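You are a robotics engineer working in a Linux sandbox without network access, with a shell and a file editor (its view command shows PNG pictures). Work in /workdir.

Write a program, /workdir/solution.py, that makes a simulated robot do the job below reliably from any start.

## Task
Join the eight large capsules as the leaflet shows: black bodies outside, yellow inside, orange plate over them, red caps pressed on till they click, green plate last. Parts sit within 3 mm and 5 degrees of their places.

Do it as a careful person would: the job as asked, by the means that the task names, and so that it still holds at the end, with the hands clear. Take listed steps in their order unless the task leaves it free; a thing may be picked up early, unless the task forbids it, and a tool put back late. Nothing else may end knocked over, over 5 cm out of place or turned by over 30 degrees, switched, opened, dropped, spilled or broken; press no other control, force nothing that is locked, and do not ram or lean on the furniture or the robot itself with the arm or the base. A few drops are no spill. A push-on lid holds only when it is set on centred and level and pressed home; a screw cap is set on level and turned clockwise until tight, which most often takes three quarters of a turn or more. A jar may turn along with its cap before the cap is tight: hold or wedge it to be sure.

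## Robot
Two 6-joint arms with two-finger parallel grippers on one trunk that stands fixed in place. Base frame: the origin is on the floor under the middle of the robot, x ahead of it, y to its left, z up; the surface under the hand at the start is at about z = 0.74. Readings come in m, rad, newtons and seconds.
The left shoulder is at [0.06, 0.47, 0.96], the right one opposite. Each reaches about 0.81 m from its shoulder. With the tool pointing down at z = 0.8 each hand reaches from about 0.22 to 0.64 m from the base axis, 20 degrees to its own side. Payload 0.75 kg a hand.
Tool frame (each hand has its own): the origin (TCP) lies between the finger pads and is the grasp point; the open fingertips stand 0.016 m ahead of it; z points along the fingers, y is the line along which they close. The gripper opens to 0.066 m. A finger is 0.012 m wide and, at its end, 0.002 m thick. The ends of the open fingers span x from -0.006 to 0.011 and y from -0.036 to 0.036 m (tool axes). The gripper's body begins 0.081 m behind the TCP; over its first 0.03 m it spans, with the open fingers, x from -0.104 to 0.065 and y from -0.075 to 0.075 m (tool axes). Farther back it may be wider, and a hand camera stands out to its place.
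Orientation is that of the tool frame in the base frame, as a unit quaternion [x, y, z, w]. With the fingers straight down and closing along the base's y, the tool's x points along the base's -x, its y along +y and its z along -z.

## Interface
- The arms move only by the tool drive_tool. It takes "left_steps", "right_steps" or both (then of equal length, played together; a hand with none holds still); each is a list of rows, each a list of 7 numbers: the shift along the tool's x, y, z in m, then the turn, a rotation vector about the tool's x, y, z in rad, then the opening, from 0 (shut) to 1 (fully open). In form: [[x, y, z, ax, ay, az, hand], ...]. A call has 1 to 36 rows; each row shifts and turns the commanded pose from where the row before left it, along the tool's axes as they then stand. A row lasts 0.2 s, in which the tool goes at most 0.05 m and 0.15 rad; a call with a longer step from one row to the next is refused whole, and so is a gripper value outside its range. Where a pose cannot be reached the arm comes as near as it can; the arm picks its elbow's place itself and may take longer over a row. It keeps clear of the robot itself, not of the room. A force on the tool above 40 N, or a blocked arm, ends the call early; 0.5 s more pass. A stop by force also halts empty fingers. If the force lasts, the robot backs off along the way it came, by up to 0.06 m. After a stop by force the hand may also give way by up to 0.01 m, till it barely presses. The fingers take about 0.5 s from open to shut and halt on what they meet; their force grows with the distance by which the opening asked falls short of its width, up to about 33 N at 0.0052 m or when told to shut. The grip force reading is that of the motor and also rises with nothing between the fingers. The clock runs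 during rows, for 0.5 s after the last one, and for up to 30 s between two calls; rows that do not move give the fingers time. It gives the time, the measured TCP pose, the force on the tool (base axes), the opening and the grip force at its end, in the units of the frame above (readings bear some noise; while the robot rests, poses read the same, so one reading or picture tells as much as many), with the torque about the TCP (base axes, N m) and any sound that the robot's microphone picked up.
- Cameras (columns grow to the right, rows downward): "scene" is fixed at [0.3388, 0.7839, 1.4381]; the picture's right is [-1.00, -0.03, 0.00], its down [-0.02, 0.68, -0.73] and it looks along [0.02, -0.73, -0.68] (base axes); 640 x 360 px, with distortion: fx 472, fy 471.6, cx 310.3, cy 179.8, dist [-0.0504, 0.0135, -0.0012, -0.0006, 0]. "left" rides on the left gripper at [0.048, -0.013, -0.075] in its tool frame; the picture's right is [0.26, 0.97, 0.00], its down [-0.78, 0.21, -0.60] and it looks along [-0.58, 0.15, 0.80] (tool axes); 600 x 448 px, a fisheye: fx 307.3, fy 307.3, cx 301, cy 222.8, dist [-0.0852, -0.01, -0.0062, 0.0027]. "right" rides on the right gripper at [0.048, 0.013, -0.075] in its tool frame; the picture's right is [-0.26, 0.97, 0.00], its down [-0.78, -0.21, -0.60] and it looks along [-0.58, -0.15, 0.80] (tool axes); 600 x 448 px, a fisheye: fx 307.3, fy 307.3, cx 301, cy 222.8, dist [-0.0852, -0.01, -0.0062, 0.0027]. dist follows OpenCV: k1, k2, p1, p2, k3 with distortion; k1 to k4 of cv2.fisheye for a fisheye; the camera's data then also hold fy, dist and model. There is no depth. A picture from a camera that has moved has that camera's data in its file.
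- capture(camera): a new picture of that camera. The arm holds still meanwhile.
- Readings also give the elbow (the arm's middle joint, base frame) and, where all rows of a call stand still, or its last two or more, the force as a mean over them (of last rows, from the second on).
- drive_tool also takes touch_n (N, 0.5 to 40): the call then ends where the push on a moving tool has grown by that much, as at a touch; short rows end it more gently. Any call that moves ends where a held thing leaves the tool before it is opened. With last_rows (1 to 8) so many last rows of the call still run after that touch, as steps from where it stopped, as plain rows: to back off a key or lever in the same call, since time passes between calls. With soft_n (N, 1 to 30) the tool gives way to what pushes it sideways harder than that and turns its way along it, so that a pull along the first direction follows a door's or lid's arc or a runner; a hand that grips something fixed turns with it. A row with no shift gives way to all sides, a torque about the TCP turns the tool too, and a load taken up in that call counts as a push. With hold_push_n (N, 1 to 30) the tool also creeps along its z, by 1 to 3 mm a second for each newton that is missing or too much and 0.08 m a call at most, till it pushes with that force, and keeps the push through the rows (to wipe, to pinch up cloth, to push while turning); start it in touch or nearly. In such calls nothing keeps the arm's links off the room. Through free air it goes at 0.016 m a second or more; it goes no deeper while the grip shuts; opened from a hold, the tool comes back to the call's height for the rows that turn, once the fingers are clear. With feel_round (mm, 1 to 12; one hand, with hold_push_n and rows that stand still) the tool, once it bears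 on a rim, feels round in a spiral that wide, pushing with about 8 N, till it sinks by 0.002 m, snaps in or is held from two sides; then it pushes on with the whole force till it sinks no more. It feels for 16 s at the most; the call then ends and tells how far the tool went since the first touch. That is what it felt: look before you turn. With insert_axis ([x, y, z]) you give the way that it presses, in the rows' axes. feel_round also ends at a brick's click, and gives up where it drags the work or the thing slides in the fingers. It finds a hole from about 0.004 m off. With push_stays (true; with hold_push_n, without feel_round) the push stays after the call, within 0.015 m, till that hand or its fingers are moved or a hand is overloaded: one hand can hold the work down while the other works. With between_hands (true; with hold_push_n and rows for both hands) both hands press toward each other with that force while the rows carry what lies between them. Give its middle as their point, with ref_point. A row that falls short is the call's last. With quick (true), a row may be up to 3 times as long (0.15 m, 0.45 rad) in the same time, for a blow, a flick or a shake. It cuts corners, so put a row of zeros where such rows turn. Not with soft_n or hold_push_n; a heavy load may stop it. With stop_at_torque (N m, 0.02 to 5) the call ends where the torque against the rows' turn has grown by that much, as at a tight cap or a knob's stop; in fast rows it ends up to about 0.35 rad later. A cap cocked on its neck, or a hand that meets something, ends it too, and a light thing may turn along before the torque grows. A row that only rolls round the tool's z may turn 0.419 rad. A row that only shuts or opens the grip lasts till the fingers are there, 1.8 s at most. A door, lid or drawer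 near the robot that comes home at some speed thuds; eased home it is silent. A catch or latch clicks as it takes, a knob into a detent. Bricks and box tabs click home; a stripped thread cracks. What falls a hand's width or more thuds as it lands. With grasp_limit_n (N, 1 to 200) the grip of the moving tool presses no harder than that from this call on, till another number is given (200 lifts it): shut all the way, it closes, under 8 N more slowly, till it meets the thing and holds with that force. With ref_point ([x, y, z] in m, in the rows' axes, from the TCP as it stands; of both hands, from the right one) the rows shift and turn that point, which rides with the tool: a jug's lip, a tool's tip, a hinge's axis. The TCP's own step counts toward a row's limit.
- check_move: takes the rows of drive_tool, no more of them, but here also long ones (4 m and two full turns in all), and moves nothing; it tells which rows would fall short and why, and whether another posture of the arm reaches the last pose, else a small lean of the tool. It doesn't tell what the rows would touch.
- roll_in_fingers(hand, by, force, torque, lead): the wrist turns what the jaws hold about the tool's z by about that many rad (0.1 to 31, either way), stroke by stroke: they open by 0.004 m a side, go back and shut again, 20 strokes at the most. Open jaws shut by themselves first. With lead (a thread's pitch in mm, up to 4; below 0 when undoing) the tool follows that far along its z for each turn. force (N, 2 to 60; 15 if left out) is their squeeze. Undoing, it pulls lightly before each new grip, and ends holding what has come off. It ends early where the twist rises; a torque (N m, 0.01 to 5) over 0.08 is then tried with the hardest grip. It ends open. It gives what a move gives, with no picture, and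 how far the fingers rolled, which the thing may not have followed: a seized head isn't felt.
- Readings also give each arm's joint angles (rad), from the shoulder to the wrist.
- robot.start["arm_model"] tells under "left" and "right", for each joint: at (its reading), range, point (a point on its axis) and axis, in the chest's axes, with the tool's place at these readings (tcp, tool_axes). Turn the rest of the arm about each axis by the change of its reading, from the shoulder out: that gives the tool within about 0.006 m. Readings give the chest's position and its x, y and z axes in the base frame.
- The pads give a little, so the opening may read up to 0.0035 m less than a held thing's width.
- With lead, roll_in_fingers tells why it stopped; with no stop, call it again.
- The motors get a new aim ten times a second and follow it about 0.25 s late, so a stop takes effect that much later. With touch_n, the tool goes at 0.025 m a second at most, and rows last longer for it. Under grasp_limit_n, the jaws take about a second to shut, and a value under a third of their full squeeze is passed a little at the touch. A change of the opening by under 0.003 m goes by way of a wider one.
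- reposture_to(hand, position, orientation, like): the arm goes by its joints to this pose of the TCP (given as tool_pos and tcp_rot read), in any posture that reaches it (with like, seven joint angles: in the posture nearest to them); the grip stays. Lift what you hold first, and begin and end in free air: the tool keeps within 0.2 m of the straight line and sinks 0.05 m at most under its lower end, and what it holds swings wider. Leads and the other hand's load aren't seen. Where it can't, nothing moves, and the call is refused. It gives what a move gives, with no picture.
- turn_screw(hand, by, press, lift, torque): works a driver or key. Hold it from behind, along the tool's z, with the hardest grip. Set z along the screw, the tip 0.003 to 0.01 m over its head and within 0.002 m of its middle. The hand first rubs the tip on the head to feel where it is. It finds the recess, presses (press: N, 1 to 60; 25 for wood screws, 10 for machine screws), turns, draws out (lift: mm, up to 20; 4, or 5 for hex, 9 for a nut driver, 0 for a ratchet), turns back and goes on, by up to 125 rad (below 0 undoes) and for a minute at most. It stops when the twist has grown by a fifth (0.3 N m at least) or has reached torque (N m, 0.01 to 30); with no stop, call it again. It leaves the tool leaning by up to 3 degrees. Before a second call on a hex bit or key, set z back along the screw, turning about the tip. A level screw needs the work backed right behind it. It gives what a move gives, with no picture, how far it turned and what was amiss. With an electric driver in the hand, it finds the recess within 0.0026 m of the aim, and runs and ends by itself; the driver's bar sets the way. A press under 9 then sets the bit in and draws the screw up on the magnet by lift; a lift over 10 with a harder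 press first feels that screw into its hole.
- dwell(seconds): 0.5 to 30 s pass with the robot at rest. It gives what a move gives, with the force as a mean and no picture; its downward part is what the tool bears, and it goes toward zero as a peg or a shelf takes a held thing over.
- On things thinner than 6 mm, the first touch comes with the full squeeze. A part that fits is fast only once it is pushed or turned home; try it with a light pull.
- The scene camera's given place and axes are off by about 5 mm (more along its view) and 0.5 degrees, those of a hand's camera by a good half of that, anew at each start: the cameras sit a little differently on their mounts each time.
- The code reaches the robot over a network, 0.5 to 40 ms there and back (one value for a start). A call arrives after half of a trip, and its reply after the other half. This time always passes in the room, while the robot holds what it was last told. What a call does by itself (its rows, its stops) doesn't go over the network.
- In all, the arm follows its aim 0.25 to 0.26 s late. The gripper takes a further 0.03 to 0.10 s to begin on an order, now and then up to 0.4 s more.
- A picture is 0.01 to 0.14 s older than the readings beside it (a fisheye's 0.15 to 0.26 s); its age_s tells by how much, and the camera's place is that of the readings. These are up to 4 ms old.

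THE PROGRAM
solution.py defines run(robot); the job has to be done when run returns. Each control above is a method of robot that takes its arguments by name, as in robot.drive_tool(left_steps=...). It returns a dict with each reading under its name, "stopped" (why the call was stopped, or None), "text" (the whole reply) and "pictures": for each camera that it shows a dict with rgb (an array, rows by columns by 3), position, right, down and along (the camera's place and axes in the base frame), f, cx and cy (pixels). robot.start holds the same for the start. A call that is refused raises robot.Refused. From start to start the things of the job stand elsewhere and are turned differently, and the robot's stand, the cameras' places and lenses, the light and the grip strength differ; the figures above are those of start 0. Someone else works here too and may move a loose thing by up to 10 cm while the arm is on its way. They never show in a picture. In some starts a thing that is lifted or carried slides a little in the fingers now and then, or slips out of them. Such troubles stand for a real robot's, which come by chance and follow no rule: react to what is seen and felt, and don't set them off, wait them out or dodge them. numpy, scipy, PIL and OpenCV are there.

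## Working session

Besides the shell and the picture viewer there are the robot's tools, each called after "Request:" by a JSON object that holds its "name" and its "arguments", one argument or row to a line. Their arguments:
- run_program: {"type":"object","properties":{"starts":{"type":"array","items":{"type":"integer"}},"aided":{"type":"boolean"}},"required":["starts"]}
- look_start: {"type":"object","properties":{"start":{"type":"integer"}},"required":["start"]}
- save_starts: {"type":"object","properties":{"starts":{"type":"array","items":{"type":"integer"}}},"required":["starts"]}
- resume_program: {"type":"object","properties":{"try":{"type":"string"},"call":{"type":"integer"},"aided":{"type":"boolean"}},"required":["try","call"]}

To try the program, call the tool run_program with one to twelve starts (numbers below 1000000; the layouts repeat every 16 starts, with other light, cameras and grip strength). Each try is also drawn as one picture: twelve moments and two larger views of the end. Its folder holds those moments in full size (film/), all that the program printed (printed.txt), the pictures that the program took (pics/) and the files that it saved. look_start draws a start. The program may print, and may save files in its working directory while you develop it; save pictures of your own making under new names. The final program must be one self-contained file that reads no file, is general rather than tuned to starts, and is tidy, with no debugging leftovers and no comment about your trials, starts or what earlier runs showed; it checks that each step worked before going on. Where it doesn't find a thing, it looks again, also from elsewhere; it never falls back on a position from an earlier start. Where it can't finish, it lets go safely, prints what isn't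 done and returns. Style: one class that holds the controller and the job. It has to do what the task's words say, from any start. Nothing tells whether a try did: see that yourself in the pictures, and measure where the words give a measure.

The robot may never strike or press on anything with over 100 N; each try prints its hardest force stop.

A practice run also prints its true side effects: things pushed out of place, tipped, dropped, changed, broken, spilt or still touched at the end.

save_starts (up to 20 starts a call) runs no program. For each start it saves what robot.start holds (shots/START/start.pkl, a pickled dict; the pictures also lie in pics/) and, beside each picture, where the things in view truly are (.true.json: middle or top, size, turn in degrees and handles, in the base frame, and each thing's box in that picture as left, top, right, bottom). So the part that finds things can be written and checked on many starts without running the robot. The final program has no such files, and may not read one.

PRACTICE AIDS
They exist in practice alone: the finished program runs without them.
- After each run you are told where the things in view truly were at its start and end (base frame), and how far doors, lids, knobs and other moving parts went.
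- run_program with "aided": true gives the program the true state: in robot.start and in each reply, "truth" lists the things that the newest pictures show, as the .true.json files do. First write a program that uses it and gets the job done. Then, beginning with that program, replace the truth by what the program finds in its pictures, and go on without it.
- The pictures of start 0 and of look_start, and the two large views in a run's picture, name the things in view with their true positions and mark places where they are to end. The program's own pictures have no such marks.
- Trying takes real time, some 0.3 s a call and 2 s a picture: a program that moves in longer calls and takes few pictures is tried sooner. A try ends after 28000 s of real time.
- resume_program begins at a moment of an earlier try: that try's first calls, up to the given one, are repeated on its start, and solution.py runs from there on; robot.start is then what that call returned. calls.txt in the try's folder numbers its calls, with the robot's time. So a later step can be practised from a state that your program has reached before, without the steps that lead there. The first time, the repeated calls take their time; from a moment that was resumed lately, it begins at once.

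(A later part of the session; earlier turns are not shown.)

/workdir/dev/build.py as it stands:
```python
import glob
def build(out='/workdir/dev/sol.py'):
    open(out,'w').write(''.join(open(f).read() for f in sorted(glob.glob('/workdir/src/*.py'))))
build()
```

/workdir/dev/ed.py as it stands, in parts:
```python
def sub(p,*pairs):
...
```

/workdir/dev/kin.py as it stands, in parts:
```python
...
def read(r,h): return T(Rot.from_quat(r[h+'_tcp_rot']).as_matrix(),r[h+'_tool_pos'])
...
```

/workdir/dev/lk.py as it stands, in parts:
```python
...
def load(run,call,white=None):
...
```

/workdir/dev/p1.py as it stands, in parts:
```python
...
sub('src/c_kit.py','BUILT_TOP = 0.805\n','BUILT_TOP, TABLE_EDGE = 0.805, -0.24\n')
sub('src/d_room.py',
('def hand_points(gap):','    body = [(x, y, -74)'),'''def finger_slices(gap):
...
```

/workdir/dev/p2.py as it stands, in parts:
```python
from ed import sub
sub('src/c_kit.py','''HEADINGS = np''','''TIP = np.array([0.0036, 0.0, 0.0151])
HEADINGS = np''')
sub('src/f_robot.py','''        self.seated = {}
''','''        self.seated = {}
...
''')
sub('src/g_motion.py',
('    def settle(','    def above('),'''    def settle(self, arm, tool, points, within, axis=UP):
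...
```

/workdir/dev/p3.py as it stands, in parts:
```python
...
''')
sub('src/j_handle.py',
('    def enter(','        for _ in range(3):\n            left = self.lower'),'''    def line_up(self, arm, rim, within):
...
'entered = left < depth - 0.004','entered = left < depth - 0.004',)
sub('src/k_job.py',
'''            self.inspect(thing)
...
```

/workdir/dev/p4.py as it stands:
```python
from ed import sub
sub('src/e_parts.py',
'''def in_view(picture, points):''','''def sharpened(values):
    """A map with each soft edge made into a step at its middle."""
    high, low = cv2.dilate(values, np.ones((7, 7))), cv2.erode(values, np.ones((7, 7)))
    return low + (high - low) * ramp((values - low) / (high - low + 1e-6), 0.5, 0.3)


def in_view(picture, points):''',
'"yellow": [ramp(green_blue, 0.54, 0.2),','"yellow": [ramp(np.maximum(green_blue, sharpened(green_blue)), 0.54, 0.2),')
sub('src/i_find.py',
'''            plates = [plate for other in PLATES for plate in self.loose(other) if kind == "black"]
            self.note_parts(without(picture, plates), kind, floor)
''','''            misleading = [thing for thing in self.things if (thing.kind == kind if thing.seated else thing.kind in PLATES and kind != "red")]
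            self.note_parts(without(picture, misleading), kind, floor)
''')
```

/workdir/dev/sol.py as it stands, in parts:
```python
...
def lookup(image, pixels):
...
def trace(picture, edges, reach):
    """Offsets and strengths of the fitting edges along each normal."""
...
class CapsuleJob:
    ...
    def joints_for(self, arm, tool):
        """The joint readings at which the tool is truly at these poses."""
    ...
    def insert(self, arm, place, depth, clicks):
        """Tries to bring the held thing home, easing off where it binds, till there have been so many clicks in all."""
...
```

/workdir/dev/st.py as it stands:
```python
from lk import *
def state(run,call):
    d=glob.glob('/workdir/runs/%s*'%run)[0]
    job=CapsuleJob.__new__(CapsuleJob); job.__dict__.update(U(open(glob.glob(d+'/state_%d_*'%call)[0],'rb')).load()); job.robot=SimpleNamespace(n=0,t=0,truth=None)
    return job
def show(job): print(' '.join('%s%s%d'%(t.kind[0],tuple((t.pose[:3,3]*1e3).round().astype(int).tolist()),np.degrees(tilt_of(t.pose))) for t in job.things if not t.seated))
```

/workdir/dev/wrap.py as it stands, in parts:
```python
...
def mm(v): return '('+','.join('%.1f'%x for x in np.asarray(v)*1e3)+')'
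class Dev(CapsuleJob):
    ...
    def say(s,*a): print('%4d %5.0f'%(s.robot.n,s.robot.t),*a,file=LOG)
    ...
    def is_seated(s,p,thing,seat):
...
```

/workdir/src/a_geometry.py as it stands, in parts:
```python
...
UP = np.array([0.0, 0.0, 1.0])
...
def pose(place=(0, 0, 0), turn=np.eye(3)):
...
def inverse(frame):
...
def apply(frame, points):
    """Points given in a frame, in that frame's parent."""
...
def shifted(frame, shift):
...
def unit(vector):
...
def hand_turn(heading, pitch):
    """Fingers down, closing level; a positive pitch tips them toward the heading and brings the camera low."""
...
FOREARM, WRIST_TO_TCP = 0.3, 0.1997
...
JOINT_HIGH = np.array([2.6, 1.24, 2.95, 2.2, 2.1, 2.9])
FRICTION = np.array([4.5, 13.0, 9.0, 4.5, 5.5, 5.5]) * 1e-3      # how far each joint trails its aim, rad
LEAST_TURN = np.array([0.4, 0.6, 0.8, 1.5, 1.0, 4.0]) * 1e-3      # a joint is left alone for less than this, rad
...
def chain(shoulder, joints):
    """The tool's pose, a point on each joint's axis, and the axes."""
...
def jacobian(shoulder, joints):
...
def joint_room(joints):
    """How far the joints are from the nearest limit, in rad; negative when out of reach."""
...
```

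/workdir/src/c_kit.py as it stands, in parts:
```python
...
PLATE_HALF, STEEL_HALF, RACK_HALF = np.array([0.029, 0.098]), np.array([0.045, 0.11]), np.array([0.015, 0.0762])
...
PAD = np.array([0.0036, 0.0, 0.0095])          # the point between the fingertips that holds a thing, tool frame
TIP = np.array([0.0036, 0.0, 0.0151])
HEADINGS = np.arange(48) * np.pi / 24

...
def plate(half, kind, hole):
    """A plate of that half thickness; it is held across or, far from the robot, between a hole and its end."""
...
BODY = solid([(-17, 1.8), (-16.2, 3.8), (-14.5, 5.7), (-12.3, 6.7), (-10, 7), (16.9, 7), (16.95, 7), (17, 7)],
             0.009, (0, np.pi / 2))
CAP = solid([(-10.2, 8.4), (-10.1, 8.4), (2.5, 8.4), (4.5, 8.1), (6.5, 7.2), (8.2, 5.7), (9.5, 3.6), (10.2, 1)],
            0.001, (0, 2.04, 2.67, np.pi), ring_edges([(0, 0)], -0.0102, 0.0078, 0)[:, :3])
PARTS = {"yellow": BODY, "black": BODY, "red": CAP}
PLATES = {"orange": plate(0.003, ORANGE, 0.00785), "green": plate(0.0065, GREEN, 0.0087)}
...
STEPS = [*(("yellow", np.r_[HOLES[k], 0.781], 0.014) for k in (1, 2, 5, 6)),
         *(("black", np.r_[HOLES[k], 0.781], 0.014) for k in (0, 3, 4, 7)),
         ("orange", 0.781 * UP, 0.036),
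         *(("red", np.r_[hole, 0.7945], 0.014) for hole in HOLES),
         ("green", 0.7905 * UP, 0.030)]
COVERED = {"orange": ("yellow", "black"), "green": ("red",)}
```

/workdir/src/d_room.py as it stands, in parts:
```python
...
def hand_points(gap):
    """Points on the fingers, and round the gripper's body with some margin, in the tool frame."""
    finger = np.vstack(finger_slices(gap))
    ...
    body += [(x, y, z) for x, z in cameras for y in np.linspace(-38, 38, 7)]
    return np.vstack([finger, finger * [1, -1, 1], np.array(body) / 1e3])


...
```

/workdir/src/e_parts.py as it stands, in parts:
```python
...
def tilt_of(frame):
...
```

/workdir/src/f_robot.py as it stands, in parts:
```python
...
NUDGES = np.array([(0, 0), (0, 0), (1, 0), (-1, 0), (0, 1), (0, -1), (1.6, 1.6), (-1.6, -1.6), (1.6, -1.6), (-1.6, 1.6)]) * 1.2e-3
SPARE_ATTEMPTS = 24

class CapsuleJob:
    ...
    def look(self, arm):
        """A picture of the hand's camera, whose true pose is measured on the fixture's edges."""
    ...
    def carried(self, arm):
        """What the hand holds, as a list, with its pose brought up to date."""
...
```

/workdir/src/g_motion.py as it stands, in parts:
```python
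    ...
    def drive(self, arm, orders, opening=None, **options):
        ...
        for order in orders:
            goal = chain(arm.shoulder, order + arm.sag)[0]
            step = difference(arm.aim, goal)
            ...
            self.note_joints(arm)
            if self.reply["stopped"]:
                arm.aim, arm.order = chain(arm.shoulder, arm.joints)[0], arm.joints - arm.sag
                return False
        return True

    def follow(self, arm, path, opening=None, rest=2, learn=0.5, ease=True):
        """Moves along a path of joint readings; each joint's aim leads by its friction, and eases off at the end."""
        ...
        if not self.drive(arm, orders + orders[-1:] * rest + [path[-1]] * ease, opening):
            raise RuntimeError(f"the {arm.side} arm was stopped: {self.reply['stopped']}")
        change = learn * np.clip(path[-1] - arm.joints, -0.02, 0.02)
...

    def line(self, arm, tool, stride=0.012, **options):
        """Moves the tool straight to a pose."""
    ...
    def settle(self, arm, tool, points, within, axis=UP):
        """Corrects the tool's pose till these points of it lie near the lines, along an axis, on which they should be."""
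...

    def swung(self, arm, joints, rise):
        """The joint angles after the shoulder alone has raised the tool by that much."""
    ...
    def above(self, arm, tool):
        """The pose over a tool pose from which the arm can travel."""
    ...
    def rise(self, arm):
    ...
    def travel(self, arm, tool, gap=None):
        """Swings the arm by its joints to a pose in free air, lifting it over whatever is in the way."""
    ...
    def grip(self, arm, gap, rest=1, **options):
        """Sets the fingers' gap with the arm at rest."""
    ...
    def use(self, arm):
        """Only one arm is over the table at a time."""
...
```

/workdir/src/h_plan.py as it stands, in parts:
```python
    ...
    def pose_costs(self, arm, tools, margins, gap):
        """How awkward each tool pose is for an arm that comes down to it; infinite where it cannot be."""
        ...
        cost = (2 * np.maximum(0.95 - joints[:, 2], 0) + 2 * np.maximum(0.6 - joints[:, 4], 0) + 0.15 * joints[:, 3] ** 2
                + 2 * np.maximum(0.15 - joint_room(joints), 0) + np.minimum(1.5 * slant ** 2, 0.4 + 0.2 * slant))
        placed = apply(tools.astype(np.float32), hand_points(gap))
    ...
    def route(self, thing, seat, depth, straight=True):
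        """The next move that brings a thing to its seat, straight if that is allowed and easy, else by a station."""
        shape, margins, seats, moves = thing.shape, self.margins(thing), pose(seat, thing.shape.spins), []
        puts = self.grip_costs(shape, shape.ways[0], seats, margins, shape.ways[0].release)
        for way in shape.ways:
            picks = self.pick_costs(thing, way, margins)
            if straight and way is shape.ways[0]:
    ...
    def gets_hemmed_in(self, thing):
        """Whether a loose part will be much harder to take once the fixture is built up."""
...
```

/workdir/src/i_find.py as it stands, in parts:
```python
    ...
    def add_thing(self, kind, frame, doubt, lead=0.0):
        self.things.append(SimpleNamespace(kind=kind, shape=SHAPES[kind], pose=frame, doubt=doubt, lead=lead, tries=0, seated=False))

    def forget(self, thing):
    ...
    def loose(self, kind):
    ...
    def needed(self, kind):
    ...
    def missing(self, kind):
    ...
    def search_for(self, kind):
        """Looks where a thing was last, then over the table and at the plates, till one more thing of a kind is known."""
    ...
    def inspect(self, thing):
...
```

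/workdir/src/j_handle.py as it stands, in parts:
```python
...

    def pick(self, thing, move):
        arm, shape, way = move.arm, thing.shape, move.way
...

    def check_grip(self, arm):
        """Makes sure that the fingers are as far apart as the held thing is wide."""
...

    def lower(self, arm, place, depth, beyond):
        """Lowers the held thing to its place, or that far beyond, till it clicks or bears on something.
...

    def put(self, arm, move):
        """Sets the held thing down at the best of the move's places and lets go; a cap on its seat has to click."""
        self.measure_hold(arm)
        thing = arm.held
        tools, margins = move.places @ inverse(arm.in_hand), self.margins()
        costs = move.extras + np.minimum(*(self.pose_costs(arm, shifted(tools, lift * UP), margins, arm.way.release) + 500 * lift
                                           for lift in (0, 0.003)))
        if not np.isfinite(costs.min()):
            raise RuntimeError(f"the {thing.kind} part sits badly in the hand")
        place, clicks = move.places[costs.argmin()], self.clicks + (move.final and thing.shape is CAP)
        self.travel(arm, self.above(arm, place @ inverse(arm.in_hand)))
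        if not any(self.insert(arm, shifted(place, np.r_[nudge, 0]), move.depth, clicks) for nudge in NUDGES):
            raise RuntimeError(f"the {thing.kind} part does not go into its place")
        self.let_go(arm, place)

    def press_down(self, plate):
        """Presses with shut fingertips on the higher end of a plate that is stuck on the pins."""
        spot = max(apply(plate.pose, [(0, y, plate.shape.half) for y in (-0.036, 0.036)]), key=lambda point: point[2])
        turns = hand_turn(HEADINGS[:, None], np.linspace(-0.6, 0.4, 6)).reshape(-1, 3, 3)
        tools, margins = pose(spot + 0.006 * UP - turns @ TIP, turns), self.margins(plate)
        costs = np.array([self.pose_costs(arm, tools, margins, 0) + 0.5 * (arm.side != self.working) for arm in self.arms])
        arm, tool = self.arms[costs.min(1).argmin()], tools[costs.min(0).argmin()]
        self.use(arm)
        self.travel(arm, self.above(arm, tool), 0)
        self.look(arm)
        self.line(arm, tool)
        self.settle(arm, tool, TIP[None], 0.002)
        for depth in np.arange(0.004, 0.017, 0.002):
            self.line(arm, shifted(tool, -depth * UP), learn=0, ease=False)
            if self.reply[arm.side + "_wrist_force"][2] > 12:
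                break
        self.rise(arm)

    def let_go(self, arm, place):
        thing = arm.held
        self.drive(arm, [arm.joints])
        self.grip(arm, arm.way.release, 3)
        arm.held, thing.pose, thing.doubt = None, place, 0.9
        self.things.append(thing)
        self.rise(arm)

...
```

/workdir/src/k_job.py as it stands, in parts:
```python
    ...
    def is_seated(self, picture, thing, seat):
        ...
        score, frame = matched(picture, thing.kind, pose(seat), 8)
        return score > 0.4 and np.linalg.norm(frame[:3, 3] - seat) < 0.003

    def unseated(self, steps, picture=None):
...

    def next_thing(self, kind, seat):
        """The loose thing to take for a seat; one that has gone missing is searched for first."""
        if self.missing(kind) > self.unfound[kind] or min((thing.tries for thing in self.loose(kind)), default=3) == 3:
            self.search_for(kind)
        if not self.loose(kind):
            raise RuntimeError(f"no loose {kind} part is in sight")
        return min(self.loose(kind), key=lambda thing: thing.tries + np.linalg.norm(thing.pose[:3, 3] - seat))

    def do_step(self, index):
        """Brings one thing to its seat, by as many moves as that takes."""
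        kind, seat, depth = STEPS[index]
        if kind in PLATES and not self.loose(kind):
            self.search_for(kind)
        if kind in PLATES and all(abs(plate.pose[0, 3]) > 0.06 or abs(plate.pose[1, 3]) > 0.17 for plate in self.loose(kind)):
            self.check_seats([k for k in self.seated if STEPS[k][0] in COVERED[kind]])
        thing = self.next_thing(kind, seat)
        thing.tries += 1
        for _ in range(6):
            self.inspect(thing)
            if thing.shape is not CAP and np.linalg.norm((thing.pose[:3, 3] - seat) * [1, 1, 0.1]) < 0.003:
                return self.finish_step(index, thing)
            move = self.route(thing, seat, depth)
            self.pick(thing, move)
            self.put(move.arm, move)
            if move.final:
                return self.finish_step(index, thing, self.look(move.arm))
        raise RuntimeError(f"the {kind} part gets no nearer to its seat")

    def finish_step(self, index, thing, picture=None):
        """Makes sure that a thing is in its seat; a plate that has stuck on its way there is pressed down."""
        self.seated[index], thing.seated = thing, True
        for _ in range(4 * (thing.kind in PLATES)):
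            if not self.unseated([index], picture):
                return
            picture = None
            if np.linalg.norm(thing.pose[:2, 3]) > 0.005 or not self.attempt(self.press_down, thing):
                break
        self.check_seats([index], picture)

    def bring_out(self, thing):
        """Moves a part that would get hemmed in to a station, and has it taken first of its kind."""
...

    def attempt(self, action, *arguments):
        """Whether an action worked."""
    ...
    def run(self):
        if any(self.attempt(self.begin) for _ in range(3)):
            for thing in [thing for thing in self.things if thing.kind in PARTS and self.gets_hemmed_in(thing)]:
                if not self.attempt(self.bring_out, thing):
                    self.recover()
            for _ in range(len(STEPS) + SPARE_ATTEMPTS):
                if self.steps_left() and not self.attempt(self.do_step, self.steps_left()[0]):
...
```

```bash
cd /workdir/dev; python lk.py 027_start27 138,140,142,153 2 0.8; cat > /tmp/k.py <<'E'
import sys; sys.path.insert(0,'/workdir/dev')
from st import *
np.set_printoptions(precision=2)
job=state('027_start27',134); arm=job.arms[0]; show(job)
for c in (140,142,153):
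    p,l=load('027_start27',c); print(c,job.joints_for(arm,l['tool']),mm(l['tool'][:3,3]))
print(arm.sag*1e3, state('027_start27',161).arms[0].sag*1e3)
E
python /tmp/k.py; sed -n 141,156p ../runs/027_start27/calls.txt | cut -c1-250
```

```text
g(104, -300, 765)0 y(-101, 362, 757)0 b(-91, 326, 757)0 r(-150, -370, 750)0 r(-194, -49, 762)0 r(-206, -283, 750)0 o(-128, -4, 765)0 b(82, 129, 769)0 r(-180, 16, 762)0 r(-99, -124, 762)0 r(110, 17, 762)0 r(-156, -221, 762)0 r(40, -157, 762)0 b(-46, 355, 757)0 b(8, 350, 757)0
140 [-0.58  0.73  1.44  0.01  1.58 -0.02] (-92.9,356.1,813.2)
142 [-0.58  0.8   1.43  0.02  1.51 -0.01] (-90.5,356.8,777.0)
153 [-0.58  0.73  1.45  0.03  1.57 -0.03] (-90.4,363.2,808.4)
[ -1.03 -12.1    5.55   2.25  -4.96  -2.56] [  1.34 -16.43  24.08   1.42 -12.72   1.19]
141 275.5 s drive_tool
142 275.5 s capture
143 276.9 s drive_tool
144 278.2 s drive_tool
145 279.5 s drive_tool
146 280.8 s drive_tool
147 282.1 s drive_tool
148 283.4 s drive_tool
149 284.4 s drive_tool
150 286.3 s drive_tool
151 287.4 s drive_tool
152 289.6 s drive_tool
153 289.6 s capture
154 291.3 s drive_tool
155 291.3 s capture
156 292.8 s drive_tool
```

View /workdir/v/a.png

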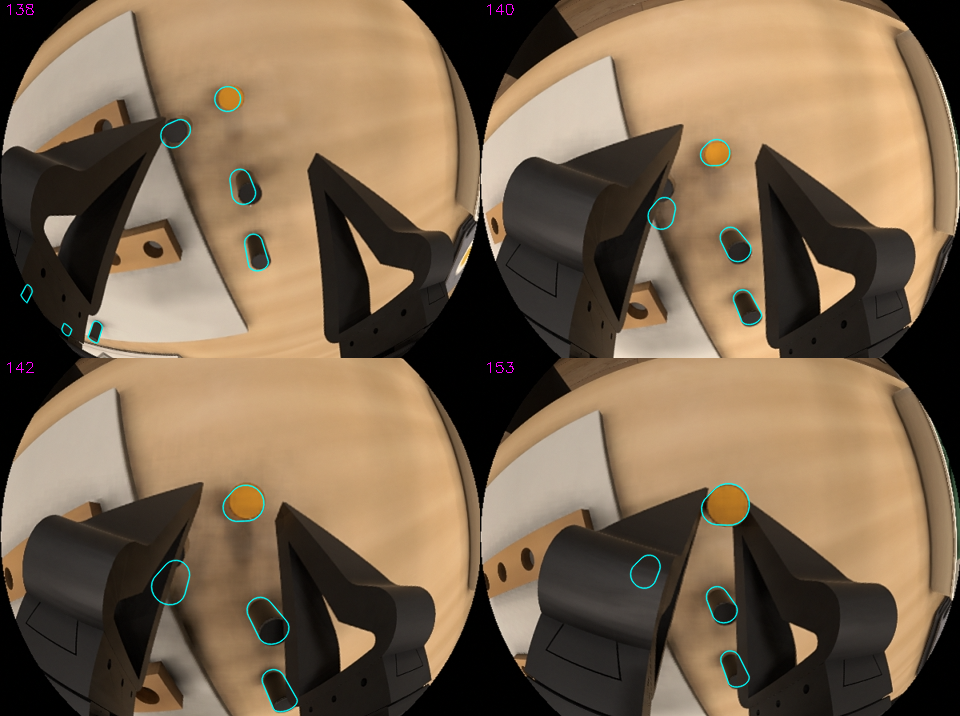

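```bash
cd /workdir; grep -h -B1 "pitch -\?[56][0-9]" runs/027*/dev.log | grep -v "^--" | cut -c1-130; grep -A14 "route right cost.*pitch 61" runs/027_start29/dev.log | cut -c1-220 | sed -n 14,32p
```

```text
 506   860   inspect (-123.4,-89.5,761.3) lead 0.54 true-est(0.4,-0.5,-0.3) tilt 117/116
 506   860   route right cost 4.6 via (-88.0,-124.0,764.0) pitch 61
 528   902   inspect (-123.8,-90.0,761.3) lead 0.43 true-est(0.8,-0.0,-0.3) tilt 117/116
 528   902   route right cost 5.3 via (-88.0,-124.0,764.0) pitch 61
 701  1190   inspect (-124.1,-88.1,761.3) lead 0.52 true-est(1.1,-1.9,-0.3) tilt 117/116
 701  1190   route right cost 5.6 via (-88.0,-124.0,764.0) pitch 61
 655  1112   inspect (-158.3,-112.6,761.3) lead 0.52 true-est(0.3,-0.4,-0.3) tilt 117/116
 655  1112   route left cost 2.8 final pitch 61
  40    85   inspect (94.3,69.1,762.2) lead 0.25 true-est(-0.3,0.9,-0.2) tilt 0/0
  40    85   route left cost 4.9 via (-148.0,128.0,762.2) pitch 50
1395  1972   inspect (-158.2,5.3,761.3) lead 0.14 true-est(0.2,-0.3,-1.3) tilt 90/116
1395  1972   route left cost 2.4 final pitch 61
1568  2201   inspect (-155.0,131.0,761.3) lead 0.06 true-est(1.0,-0.0,-1.3) tilt 90/116
1568  2201   route left cost 2.5 final pitch 61
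1817  2570   inspect (-156.8,132.8,761.3) lead 0.11 true-est(0.8,0.2,-1.3) tilt 90/116
1817  2570   route left cost 2.6 final pitch 61
1976  2776   inspect (-122.1,98.4,761.3) lead 0.15 true-est(0.1,-0.4,-1.3) tilt 90/116
1976  2776   route left cost 2.7 final pitch 61
 667  1093   inspect (-98.3,80.8,761.3) lead 0.51 true-est(0.3,0.2,-0.3) tilt 117/116
 667  1093   route left cost 6.6 via (-64.0,212.0,764.0) pitch 51
 823  1279   inspect (-159.1,-2.9,761.3) lead 0.52 true-est(0.1,-0.1,-0.3) tilt 117/116
 823  1279   route right cost 3.3 final pitch 61
 880  1373   inspect (-157.5,90.1,761.3) lead 0.14 true-est(143.5,-72.1,33.7) tilt 0/116
 880  1373   route right cost 2.7 final pitch 61
 179   300   inspect (102.7,-62.1,769.0) lead 1.00 true-est(0.3,1.1,0.0) tilt 0/0
 179   300   route right cost 7.2 final pitch 54
 851  1324 STEP 16 red
 853  1330   inspect (-193.8,-357.3,749.3) lead 0.11 true-est(178.8,302.3,45.7) tilt 0/116
--
 880  1373   route right cost 2.7 final pitch 61
 883  1383   confirm sc 0.72 moved (0.0,0.0,0.0) true-est(143.5,-72.1,33.7) tilt 0/116
 885  1385   confirm sc -0.10 moved (0.0,0.0,0.0) true-est(143.5,-72.1,33.7) tilt 0/116
 894  1391   settle n 9 (2.1,0.5,8.8)
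 899  1398   hold gap 15.2 sc 1 sh 0.03 chg (-2.9,-0.2,-0.3) [-0.  0. -0.] true-est(141.8,-75.4,-13.6) tilt 0/117
 901  1405   hold gap 15.2 sc 15 sh 0.31 chg (0.1,-0.1,0.2) [-0.  0. -0.] true-est(25.0,0.4,-49.6) tilt 0/3
 903  1407   hold gap 15.2 sc 5 sh 0.12 chg (7.6,-0.6,-3.1) [ 0.1 -0.1  0.1] true-est(25.2,3.2,-30.9) tilt 0/2
 910  1417   settle n 7 (0.9,0.5,3.7)
 912  1419   lower left 22.5  (1.6,3.0,22.4)6 (2.0,3.5,22.5)8
 914  1420   hold gap 15.2 sc 4 sh 0.09 chg (1.4,-0.0,-2.1) [ 0.  -0.1  0. ] true-est(29.6,-1.7,-25.1) tilt 0/0
 916  1422   hold gap 15.2 sc 9 sh 0.19 chg (0.1,-0.0,0.0) [ 0. -0.  0.] true-est(26.9,-3.3,-24.4) tilt 0/1
 925  1434   settle n 9 (-0.2,2.2,4.2)
 926  1436   lower left 16.9  (0.2,1.9,16.9)14
 928  1437   hold gap 15.2 sc 4 sh 0.09 chg (-3.8,0.3,8.7) [0.  0.1 0. ] true-est(24.6,2.8,-7.7) tilt 0/0
 930  1438   hold gap 15.2 sc 6 sh 0.14 chg (-0.2,0.1,-0.0) [0. 0. 0.] true-est(24.4,4.3,-6.5) tilt 0/0
```

```bash
cd /workdir; tail -4 runs/028_start15/exp.log | cut -c1-700; python - <<'E'
import pickle
s=pickle.load(open('/workdir/shots/1000/start.pkl','rb'))
print(s['arm_model']['right']['range'], s['arm_model']['left']['range'])
E
```

```text
[ 0.    -0.003 -0.005  0.008  0.007 -0.011] ["right joints allow a turn about the tool's z of: [0.524, -5.411]"] ['stopped', 'text', 'time', 'chest position', 'chest axes', 'truth', 'pictures']
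[ 0.001  0.003  0.003 -0.004  0.002  0.   ] ["right joints allow a turn about the tool's z of: [0.349, -2.269]"] ['stopped', 'text', 'time', 'chest position', 'chest axes', 'truth', 'pictures']
[-0.002 -0.07   0.     0.04   0.001 -0.058] ["right hand out of reach, approached as far as the arm can: row 2 (row 2: the arm would meet the robot's body; short by 0.004 m and 0.0 rad)", "right joints allow a turn about the tool's z of: [0.349, -5.585]"] ['stopped', 'text', 'time', 'chest position', 'chest axes', 'truth', 'pictures']
[ 0.002 -0.048 -0.007  0.034  0.011 -0.051] ["right joints allow a turn about the tool's z of: [0.524, -5.411]"] ['stopped', 'text', 'time', 'chest position', 'chest axes', 'truth', 'pictures']
[[-3.05433, 3.05433], [-1.81514, 1.22173], [0.0, 0.0], [0.03491, 3.10669], [-3.05433, 3.05433], [-1.8326, 2.19911], [-3.05433, 3.05433]] [[-3.05433, 3.05433], [-1.81514, 1.22173], [0.0, 0.0], [0.03491, 3.10669], [-3.05433, 3.05433], [-1.8326, 2.19911], [-3.05433, 3.05433]]
```

```bash
cd /workdir/dev; cat > /tmp/e.py <<'E'
from ed import sub
sub('src/a_geometry.py',
"FRICTION = np.array(", """AIM_HIGH = np.array([3.0, 1.215, 3.05, 3.0, 2.19, 2.96])         # the motors are never aimed beyond this
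STIFFNESS = np.array([43.0, 265.0, 227.0, 10.4, 37.0, 10.4])     # of the motors, N m / rad
FRICTION = np.array(""")
sub('src/c_kit.py',
"TIP = np.array([0.0036, 0.0, 0.0151])\n", "TIP, TIP_HALF = np.array([0.0036, 0.0, 0.0151]), np.array([0.0045, 0.0, 0.0])\n")
sub('src/d_room.py',
'''"""Points on the fingers, and round the gripper's body with some margin, in the tool frame."""''',
'''"""Points on the fingers, and round the gripper's body and the wrist with some margin, in the tool frame."""''',
"    return np.vstack([finger, finger * [1, -1, 1], np.array(body) / 1e3])",
"""    wrist = 0.062 * unit(np.indices((3, 3, 3)).reshape(3, -1).T - 1.0) - WRIST_TO_TCP * UP
    return np.vstack([finger, finger * [1, -1, 1], np.array(body) / 1e3, wrist])""")
sub('src/g_motion.py',
"goal = chain(arm.shoulder, order + arm.sag)[0]", "goal = chain(arm.shoulder, np.minimum(order + arm.sag, AIM_HIGH))[0]",
'''            if self.reply["stopped"]:
                arm.aim, arm.order = chain(arm.shoulder, arm.joints)[0], arm.joints - arm.sag
                return False
''','''            if self.reply["stopped"] or "out of reach" in self.reply["text"]:
                arm.order = arm.joints - arm.sag * bool(self.reply["stopped"])
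                arm.aim = chain(arm.shoulder, arm.order + arm.sag)[0]
                return False
''',
"was stopped: {self.reply['stopped']}\")", "was stopped: {self.reply['stopped'] or 'out of reach'}\")",
'''    def swung(self''','''    def bear_down(self, arm, force, shift):
        """Aims the soft joints so that the tool, shifted sideways by so much, presses straight down with this force."""
        joints = self.joints_for(arm, shifted(self.tool(arm), shift * [1, 1, 0]))
        self.follow(arm, [joints - force * jacobian(arm.shoulder, joints)[2] / STIFFNESS], learn=0, ease=False)

    def upward_force(self, arm):
        return self.reply[arm.side + "_wrist_force"][2]

    def swung(self''')
sub('src/h_plan.py',
"+ 2 * np.maximum(0.15 - joint_room(joints), 0) +", "+ np.interp(joint_room(joints), (0.02, 0.06, 0.15), (1.5, 0.2, 0)) +",
'''shape.ways[0].release)
        for way''','''shape.ways[0].release)
        puts += 15 * np.maximum(np.arccos(-shape.ways[0].grips[:, 2, 2]) - 0.8, 0)
        for way''')
sub('src/j_handle.py',
('    def pick(self','    def check_grip'),'''    def close_gently(self, arm, width):
        """Shuts the fingers on something of that width; a hard first touch would make it jump."""
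        if self.upward_force(arm) > 8:
            raise RuntimeError(f"the {arm.side} hand has come to rest on something")
        self.grip(arm, width + 0.004)
        self.grip(arm, 0, 6, grasp_limit_n=5)
        self.grip(arm, 0, 3, grasp_limit_n=200)

    def pick(self, thing, move):
        arm, shape, way = move.arm, thing.shape, move.way
        thing.pose = move.start
        self.use(arm)
        self.travel(arm, self.above(arm, thing.pose @ inverse(move.grip)), way.gap)
        self.confirm(arm, thing)
        if thing.kind in PLATES:
            self.line(arm, shifted(thing.pose, (0.008 + 2 * shape.half) * UP) @ inverse(move.grip))
            self.settle(arm, shifted(thing.pose, (0.008 + 2 * shape.half) * UP) @ inverse(move.grip), PAD[None], 0.001)
        self.line(arm, thing.pose @ inverse(move.grip))
        self.confirm(arm, thing)
        self.settle(arm, thing.pose @ inverse(move.grip), PAD[None], 0.001)
        self.close_gently(arm, way.width)
        self.forget(thing)
        if abs(self.reply[arm.side + "_finger_gap"] - way.width + 0.001) > 0.004:
            raise RuntimeError(f"the fingers did not take the {thing.kind} part properly")
        self.evidence.get(thing.kind, np.zeros(0)).fill(0)
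        arm.held, arm.way, arm.in_hand = thing, way, inverse(self.tool(arm)) @ thing.pose
        arm.in_hand[1, 3] = move.grip[1, 3]
        self.rise(arm)

''',
('    def lower(self','    def put(self'),'''    def lower(self, arm, place, depth, is_home):
        """Lowers the held thing to its place; gives the height that is left.

        It passes the rim by the shoulder alone, which cannot stray sideways. Once inside, it is pressed home.
        """
        def to_go():
            self.check_grip(arm)
            return place[:3, 3] - self.carried(arm)[0].pose[:3, 3]

        aim = left = -to_go()[2]
        while aim > 0 and left - aim < 0.005 and not is_home(left):
            aim = max(aim - 0.004, 0)
            if left > depth - 0.003 > 0:
                self.follow(arm, [self.swung(arm, arm.joints, aim - left)], learn=0, ease=False)
            else:
                self.line(arm, shifted(place, aim * UP) @ inverse(arm.in_hand), stride=0.004, learn=0, ease=False)
            left = -to_go()[2]
            if self.upward_force(arm) > 7:
                break
        for force in PRESSES:
            if left < depth - 0.004 and not is_home(left) and self.upward_force(arm) < 20:
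                self.bear_down(arm, force, to_go())
                left = -to_go()[2]
        return left

    def insert(self, arm, place, depth):
        """Tries to bring the held thing home, easing off where it binds; True if it may be let go.

        A cap on a body is home when it clicks. A cap or plate that is well on can still be pressed down later.
        """
        def is_home(left):
            return self.clicks > clicks if shape is CAP and depth else left < 0.002

        clicks, shape = self.clicks, arm.held.shape
        self.line_up(arm, shifted(place, (depth - 0.001) * UP), 0.0005 if depth else 0.002)
        for _ in range(3):
            left = self.lower(arm, place, depth, is_home)
            if is_home(left) or left < (0.0035 if shape is BODY else 0.005):
                return True
            entered = left < depth - 0.004
            self.line(arm, shifted(self.tool(arm), (0.004 if entered else 0.007) * UP))
            if self.clicks > clicks or not entered:
                return self.clicks > clicks
        if arm.held.kind in PARTS:
            self.line(arm, shifted(place, (depth + 0.005) * UP) @ inverse(arm.in_hand))
        return arm.held.kind in PLATES

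''',
('    def put(self','    def let_go'),'''    def put(self, arm, move):
        """Sets the held thing down at the best of the move's places and lets go."""
        self.measure_hold(arm)
        thing = arm.held
        tools, margins = move.places @ inverse(arm.in_hand), self.margins()
        costs = move.extras + np.minimum(*(self.pose_costs(arm, shifted(tools, lift * UP), margins, arm.way.release) + 500 * lift
                                           for lift in (0, 0.003)))
        if not np.isfinite(costs.min()):
            raise RuntimeError(f"the {thing.kind} part sits badly in the hand")
        place, clicks = move.places[costs.argmin()], self.clicks
        self.travel(arm, self.above(arm, place @ inverse(arm.in_hand)))
        if not any(self.insert(arm, shifted(place, np.r_[nudge, 0]), move.depth) for nudge in NUDGES):
            raise RuntimeError(f"the {thing.kind} part does not go into its place")
        self.let_go(arm, place)
        thing.clicked = self.clicks > clicks

    def reach_for(self, tools, extras, thing, gap):
        """Brings an empty hand down to the best of these tool poses at a thing; gives the arm and the pose."""
        margins = self.margins(thing)
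        costs = np.array([self.pose_costs(arm, tools, margins, gap) + extras + 0.5 * (arm.side != self.working) for arm in self.arms])
        if not np.isfinite(costs.min()):
            raise RuntimeError(f"no hand gets at the {thing.kind} part")
        arm, tool = self.arms[costs.min(1).argmin()], tools[costs.min(0).argmin()]
        self.use(arm)
        self.travel(arm, self.above(arm, tool), gap)
        self.look(arm)
        self.line(arm, tool)
        self.look(arm)
        self.settle(arm, tool, TIP[None], 0.001)
        return arm, tool

    def press_down(self, thing):
        """Presses with shut fingertips on a cap till it clicks, or on the higher end of a plate that is stuck."""
        spots = [(0, y * (thing.kind in PLATES), thing.shape.half) for y in (-0.036, 0.036)]
        spot, clicks = max(apply(thing.pose, spots), key=lambda point: point[2]), self.clicks
        turns = hand_turn(HEADINGS[:, None], np.linspace(-0.7, -0.1, 7)).reshape(-1, 3, 3)
        arm, tool = self.reach_for(pose(spot + 0.007 * UP - turns @ (TIP - TIP_HALF), turns), 0, thing, 0)
        for depth in (0.003, 0.006, 0.009):
            if self.clicks == clicks and self.upward_force(arm) < 7:
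                self.line(arm, shifted(tool, -depth * UP), learn=0, ease=False)
        for force in PRESSES:
            if self.clicks == clicks and self.upward_force(arm) < 20:
                self.bear_down(arm, force, tool[:3, 3] - self.tool(arm)[:3, 3])
        self.rise(arm)
        thing.clicked = self.clicks > clicks

    def straighten(self, body, seat):
        """Squeezes a body that leans in its hole along its lean, so that it stands up."""
        turns = hand_turn(HEADINGS[:, None], np.linspace(-0.7, 0.3, 11)).reshape(-1, 3, 3)
        askew = 1 - np.abs(turns[:, :2, 1] @ unit(body.pose[:2, 3] - seat[:2]))
        arm, _ = self.reach_for(pose(seat + 0.011 * UP - turns @ PAD, turns), 10 * askew, body, BODY.ways[0].gap)
        self.close_gently(arm, 2 * BODY.radius)
        self.grip(arm, BODY.ways[0].release, 3)
        self.rise(arm)

''')
sub('src/f_robot.py',
"SPARE_ATTEMPTS = 24", "# Forces with which a thing is pressed home, one after the other, N.\nPRESSES = (2, 4, 7, 10, 13)\nSPARE_ATTEMPTS = 24")
sub('src/i_find.py',
"tries=0, seated=False))", "tries=0,\n                                           seated=False, clicked=False, brought_out=0))")
sub('src/k_job.py',
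'''        return score > 0.4 and np.linalg.norm(frame[:3, 3] - seat) < 0.003
''','''        thing.pose = frame if score > 0.4 else thing.pose
        return score > 0.4 and np.linalg.norm(frame[:3, 3] - seat) < 0.003
''',
('    def next_thing','    def attempt'),'''    def next_thing(self, kind, seat):
        """The loose thing to take for a seat; one that has gone missing is searched for first."""
        if self.missing(kind) > self.unfound[kind] or min((thing.tries for thing in self.loose(kind)), default=3) == 3:
            self.search_for(kind)
        if not self.loose(kind):
            raise RuntimeError(f"no loose {kind} part is in sight")
        return min(self.loose(kind), key=lambda thing: (not stands_at(thing, seat), thing.tries + np.linalg.norm(thing.pose[:3, 3] - seat)))

    def do_step(self, index):
        """Brings one thing to its seat, by as many moves as that takes."""
        kind, seat, depth = STEPS[index]
        if kind in PLATES and not self.loose(kind):
            self.search_for(kind)
        if kind in PLATES and all(abs(plate.pose[0, 3]) > 0.06 or abs(plate.pose[1, 3]) > 0.17 for plate in self.loose(kind)):
            self.check_seats([k for k in self.seated if STEPS[k][0] in COVERED[kind]])
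        self.make_room()
        thing = self.next_thing(kind, seat)
        thing.tries += 1
        for _ in range(6):
            self.inspect(thing)
            if stands_at(thing, seat) and (thing.clicked or thing.shape is not CAP) and thing.tries % 4:
                return self.finish_step(index, thing)
            move = self.route(thing, seat, depth)
            self.pick(thing, move)
            self.put(move.arm, move)
            if move.final:
                return self.finish_step(index, thing, self.look(move.arm))
        raise RuntimeError(f"the {kind} part gets no nearer to its seat")

    def finish_step(self, index, thing, picture=None):
        """Makes sure that a thing is in its seat; one that has stuck is pressed down, and one that leans is straightened."""
        seat = STEPS[index][1]
        self.seated[index], thing.seated = thing, True
        for mends_left in range(3, -1, -1):
            if not self.unseated([index], picture) and (thing.clicked or thing.shape is not CAP):
                return
            mend, picture = (self.straighten, thing, seat) if thing.shape is BODY else (self.press_down, thing), None
            if not (mends_left and thing.seen and stands_at(thing, seat) and self.attempt(*mend)):
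                break
        self.seated.pop(index).seated = False
        raise RuntimeError(f"the {thing.kind} part is not in its seat")

    def make_room(self):
        """Moves the parts that would get hemmed in to stations, and has them taken first of their kind."""
        for thing in [thing for kind in PARTS for thing in self.loose(kind) if self.needed("red") > 1]:
            if (thing.brought_out < 3 and np.all(np.abs(thing.pose[:2, 3]) < PLATE_HALF + 0.11)
                    and not any(stands_at(thing, seat) for kind, seat, _ in STEPS if kind == thing.kind) and self.gets_hemmed_in(thing)):
                thing.brought_out, thing.tries = thing.brought_out + 1, -1
                self.inspect(thing)
                move = self.route(thing, *next(step[1:] for step in STEPS if step[0] == thing.kind), straight=False)
                self.pick(thing, move)
                self.put(move.arm, move)

''',
'''            for thing in [thing for thing in self.things if thing.kind in PARTS and self.gets_hemmed_in(thing)]:
                if not self.attempt(self.bring_out, thing):
                    self.recover()
''','')
E
python /tmp/e.py
```

```text
Traceback (most recent call last):
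  File "/tmp/e.py", line 1, in <module>
    from ed import sub
ModuleNotFoundError: No module named 'ed'
```

```bash
cd /workdir/dev; python - <<'E'
s=open('/tmp/e.py').read()
s=s.replace('''        if self.upward_force(arm) > 8:
            raise RuntimeError(f"the {arm.side} hand has come to rest on something")
''','')
i=s.index("        aim = left = -to_go()[2]"); j=s.index("    def insert(self")
s=s[:i]+'''        aim = left = -to_go()[2]
        free, presses = True, list(PRESSES)
        while not is_home(left):
            if free and aim > 0:
                aim = max(aim - 0.004, 0)
                if left > depth - 0.003 > 0:
                    self.follow(arm, [self.swung(arm, arm.joints, aim - left)], learn=0, ease=False)
                else:
                    self.line(arm, shifted(place, aim * UP) @ inverse(arm.in_hand), stride=0.004, learn=0, ease=False)
            elif left < depth - 0.004 and presses and self.upward_force(arm) < 20:
                self.bear_down(arm, presses.pop(0), to_go())
                aim = -to_go()[2]
            else:
                break
            before, left = left, -to_go()[2]
            free = before - left > 0.001 if left < depth - 0.004 else left - aim < 0.006 and self.upward_force(arm) < 7
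        return left

'''+s[j:]
s=s.replace("10 * askew, body,","10 * askew + self.random.random(len(turns)), body,\n                                ").replace(",\n                                 BODY",",\n                                BODY")
s=s.replace("seated=False, clicked=False, brought_out=0))","seated=False, clicked=False, brought_out=0, had_room=np.zeros(3)))")
i=s.index("sub('src/k_job.py',"); j=s.index("('    def next_thing'")
s=s[:i]+'''sub('src/k_job.py',
('    def is_seated','    def unseated'),\'\'\'    def is_seated(self, picture, thing, seat):
        """Whether a picture shows a thing at its seat; if it shows near by, that place is noted."""
        if thing.kind in PLATES:
            seen = self.fit_plate(picture, thing, [0.001, 0.001, 0.008, 0.04, 0.04, 0.01])
            ends = apply(thing.pose, thing.shape.tips + thing.shape.half * UP) - seat
            there = np.abs(ends[:, 2]).max() < 0.0025 and np.linalg.norm(ends.mean(0)) < 0.003
        else:
            score, frame = matched(picture, thing.kind, pose(seat), pixels_for(picture, seat, 0.006))
            seen, there = score > 0.4, np.linalg.norm(frame[:3, 3] - seat) < (0.003 if thing.shape is BODY else 0.005)
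            thing.pose = pose(seat) if there else frame
        thing.doubt = 0.9 if seen else 9.0
        return seen and there

\'\'\',
'''+s[j:]
s=s.replace('''            self.inspect(thing)
            if stands_at(thing, seat) and (thing.clicked or thing.shape is not CAP) and thing.tries % 4:
''','''            if not (stands_at(thing, seat) and thing.doubt < 1):
                self.inspect(thing)
            if stands_at(thing, seat) and (thing.clicked or thing.shape is not CAP):
''')
s=s.replace("thing.seen and stands_at","thing.doubt < 1 and stands_at")
i=s.index("        for thing in [thing for kind in PARTS for thing in self.loose(kind) if self.needed"); j=s.index("                self.inspect(thing)\n                move = self.route(thing, *next")
s=s[:i]+'''        for thing in [thing for kind in PARTS for thing in self.loose(kind) if thing.brought_out < 3 and self.needed("red") > 1]:
            if (np.linalg.norm(thing.pose[:3, 3] - thing.had_room) < 0.006 or not self.gets_hemmed_in(thing)
                    or any(stands_at(thing, seat) for kind, seat, _ in STEPS if kind == thing.kind)):
                thing.had_room = thing.pose[:3, 3]
            else:
                thing.brought_out, thing.tries = thing.brought_out + 1, -1
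'''+s[j:]
s+='''
sub('src/e_parts.py',
"def matched(picture",\'\'\'def stands_at(thing, seat):
    """Whether a thing is upright over its seat, though it may lean or stick there."""
    aside = np.abs(apply(thing.pose, thing.shape.tips) - seat) - np.abs(thing.shape.tips)
    return tilt_of(thing.pose) < 0.5 and np.linalg.norm(aside[:, :2], axis=1).max() < (0.009 if thing.shape is BODY else 0.006)


def pixels_for(picture, place, length):
    """How many pixels a length takes up at a place."""
    return int(picture.focal[0] * length / np.linalg.norm(picture.camera[:3, 3] - place))


def matched(picture\'\'\',
"""        close = distance < 0.2 and sight[2] > 0.88 * distance and lookup(picture.unhidden, ring).all()
""","""        whole = lookup(picture.unhidden, ring).all()
        close = whole and distance < 0.2 and sight[2] > 0.88 * distance
""",
"+ (not close)\\n","+ (not close) + (not whole)\\n")
sub('src/i_find.py',"int(picture.focal[0] * 0.006 / np.linalg.norm(sight))","pixels_for(picture, thing.pose[:3, 3], 0.006)")
sub('dev/wrap.py',
("    def lower(s","    def is_seated"),"""    def lower(s,arm,place,depth,is_home):
        s.trace=[]; c=s.clicks; left=super().lower(arm,place,depth,is_home); s.say('  lower left %.1f'%(left*1e3),'click'*(s.clicks-c),' '.join(dict.fromkeys(s.trace))); return left
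    def bear_down(s,arm,force,shift):
        super().bear_down(arm,force,shift); s.trace.append('P%d%s'%(force,np.round(s.reply[arm.side+'_wrist_force']).astype(int).tolist()))
    def straighten(s,body,seat):
        s.say('  STRAIGHTEN',mm(body.pose[:3,3]-seat)); super().straighten(body,seat)
""",
"super().press_down(plate)","s.trace=[]; super().press_down(plate); s.say('   pressed',plate.clicked,*s.trace)",
"""f_code.co_name=='lower':
            f=sys._getframe(1).f_locals;""","""f_code.co_name=='to_go':
            f=sys._getframe(2).f_locals;""",
("    def bring_out","FITS={}"),"""    def gets_hemmed_in(s,thing):
        h=super().gets_hemmed_in(thing)
        if h: s.say('EARLY',thing.kind,mm(thing.pose[:3,3]))
        return h
""",
"            if extra:","            extra+=[l for l in r['text'].split('\\\\n') if 'out of reach' in l]\\n            if extra:",
"s.reply=robot.start; s.resumed=True","s.reply=robot.start; s.resumed=True\\n            for t in s.things:\\n                for k,v in dict(clicked=t.seated,brought_out=0,had_room=np.zeros(3)).items(): t.__dict__.setdefault(k,v)")
'''
open('/workdir/dev/e_tmp.py','w').write(s)
E
python e_tmp.py && rm e_tmp.py && python build.py && python -c "import sol" && cat ../src/k_job.py | sed -n 1,110p
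```

```text
    # ------------------------------------------------------------------------------------------ the steps

    def is_seated(self, picture, thing, seat):
        """Whether a picture shows a thing at its seat; if it shows near by, that place is noted."""
        if thing.kind in PLATES:
            seen = self.fit_plate(picture, thing, [0.001, 0.001, 0.008, 0.04, 0.04, 0.01])
            ends = apply(thing.pose, thing.shape.tips + thing.shape.half * UP) - seat
            there = np.abs(ends[:, 2]).max() < 0.0025 and np.linalg.norm(ends.mean(0)) < 0.003
        else:
            score, frame = matched(picture, thing.kind, pose(seat), pixels_for(picture, seat, 0.006))
            seen, there = score > 0.4, np.linalg.norm(frame[:3, 3] - seat) < (0.003 if thing.shape is BODY else 0.005)
            thing.pose = pose(seat) if there else frame
        thing.doubt = 0.9 if seen else 9.0
        return seen and there

    def unseated(self, steps, picture=None):
        """Those of these steps whose thing shows at its seat neither in the picture nor in further views."""
        for variety in (0, 0, 1, 1, 1)[picture is None:]:
            if steps:
                middle = np.mean([STEPS[k][1] for k in steps], 0)
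                picture = picture or self.view(self.nearest_arm(middle), middle, 0.18, variety)
                steps, picture = [k for k in steps if not self.is_seated(picture, self.seated[k], STEPS[k][1])], None
        return steps

    def check_seats(self, steps, picture=None):
        """Looks at what these steps have seated; a step whose thing is not there is to do again."""
        for k in self.unseated(steps, picture):
            self.seated.pop(k).seated = False
        if any(k not in self.seated for k in steps):
            raise RuntimeError("a part is not in its seat")

    def next_thing(self, kind, seat):
        """The loose thing to take for a seat; one that has gone missing is searched for first."""
        if self.missing(kind) > self.unfound[kind] or min((thing.tries for thing in self.loose(kind)), default=3) == 3:
            self.search_for(kind)
        if not self.loose(kind):
            raise RuntimeError(f"no loose {kind} part is in sight")
        return min(self.loose(kind), key=lambda thing: (not stands_at(thing, seat), thing.tries + np.linalg.norm(thing.pose[:3, 3] - seat)))

    def do_step(self, index):
        """Brings one thing to its seat, by as many moves as that takes."""
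        kind, seat, depth = STEPS[index]
        if kind in PLATES and not self.loose(kind):
            self.search_for(kind)
        if kind in PLATES and all(abs(plate.pose[0, 3]) > 0.06 or abs(plate.pose[1, 3]) > 0.17 for plate in self.loose(kind)):
            self.check_seats([k for k in self.seated if STEPS[k][0] in COVERED[kind]])
        self.make_room()
        thing = self.next_thing(kind, seat)
        thing.tries += 1
        for _ in range(6):
            if not (stands_at(thing, seat) and thing.doubt < 1):
                self.inspect(thing)
            if stands_at(thing, seat) and (thing.clicked or thing.shape is not CAP):
                return self.finish_step(index, thing)
            move = self.route(thing, seat, depth)
            self.pick(thing, move)
            self.put(move.arm, move)
            if move.final:
                return self.finish_step(index, thing, self.look(move.arm))
        raise RuntimeError(f"the {kind} part gets no nearer to its seat")

    def finish_step(self, index, thing, picture=None):
        """Makes sure that a thing is in its seat; one that has stuck is pressed down, and one that leans is straightened."""
        seat = STEPS[index][1]
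        self.seated[index], thing.seated = thing, True
        for mends_left in range(3, -1, -1):
            if not self.unseated([index], picture) and (thing.clicked or thing.shape is not CAP):
                return
            mend, picture = (self.straighten, thing, seat) if thing.shape is BODY else (self.press_down, thing), None
            if not (mends_left and thing.doubt < 1 and stands_at(thing, seat) and self.attempt(*mend)):
                break
        self.seated.pop(index).seated = False
        raise RuntimeError(f"the {thing.kind} part is not in its seat")

    def make_room(self):
        """Moves the parts that would get hemmed in to stations, and has them taken first of their kind."""
        for thing in [thing for kind in PARTS for thing in self.loose(kind) if thing.brought_out < 3 and self.needed("red") > 1]:
            if (np.linalg.norm(thing.pose[:3, 3] - thing.had_room) < 0.006 or not self.gets_hemmed_in(thing)
                    or any(stands_at(thing, seat) for kind, seat, _ in STEPS if kind == thing.kind)):
                thing.had_room = thing.pose[:3, 3]
            else:
                thing.brought_out, thing.tries = thing.brought_out + 1, -1
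                self.inspect(thing)
                move = self.route(thing, *next(step[1:] for step in STEPS if step[0] == thing.kind), straight=False)
                self.pick(thing, move)
                self.put(move.arm, move)

    def attempt(self, action, *arguments):
        """Whether an action worked."""
        try:
            action(*arguments)
        except (RuntimeError, self.robot.Refused) as trouble:
            print("setback:", trouble)
            return False
        return True

    def run(self):
        if any(self.attempt(self.begin) for _ in range(3)):
            for _ in range(len(STEPS) + SPARE_ATTEMPTS):
                if self.steps_left() and not self.attempt(self.do_step, self.steps_left()[0]):
                    self.recover()
        for arm in self.arms:
            self.attempt(self.park, arm)
        left = [f"step {k + 1} ({STEPS[k][0]})" for k in self.steps_left()]
        print("not done: " + ", ".join(left) if left else "done")


def run(robot):
    CapsuleJob(robot).run()
```

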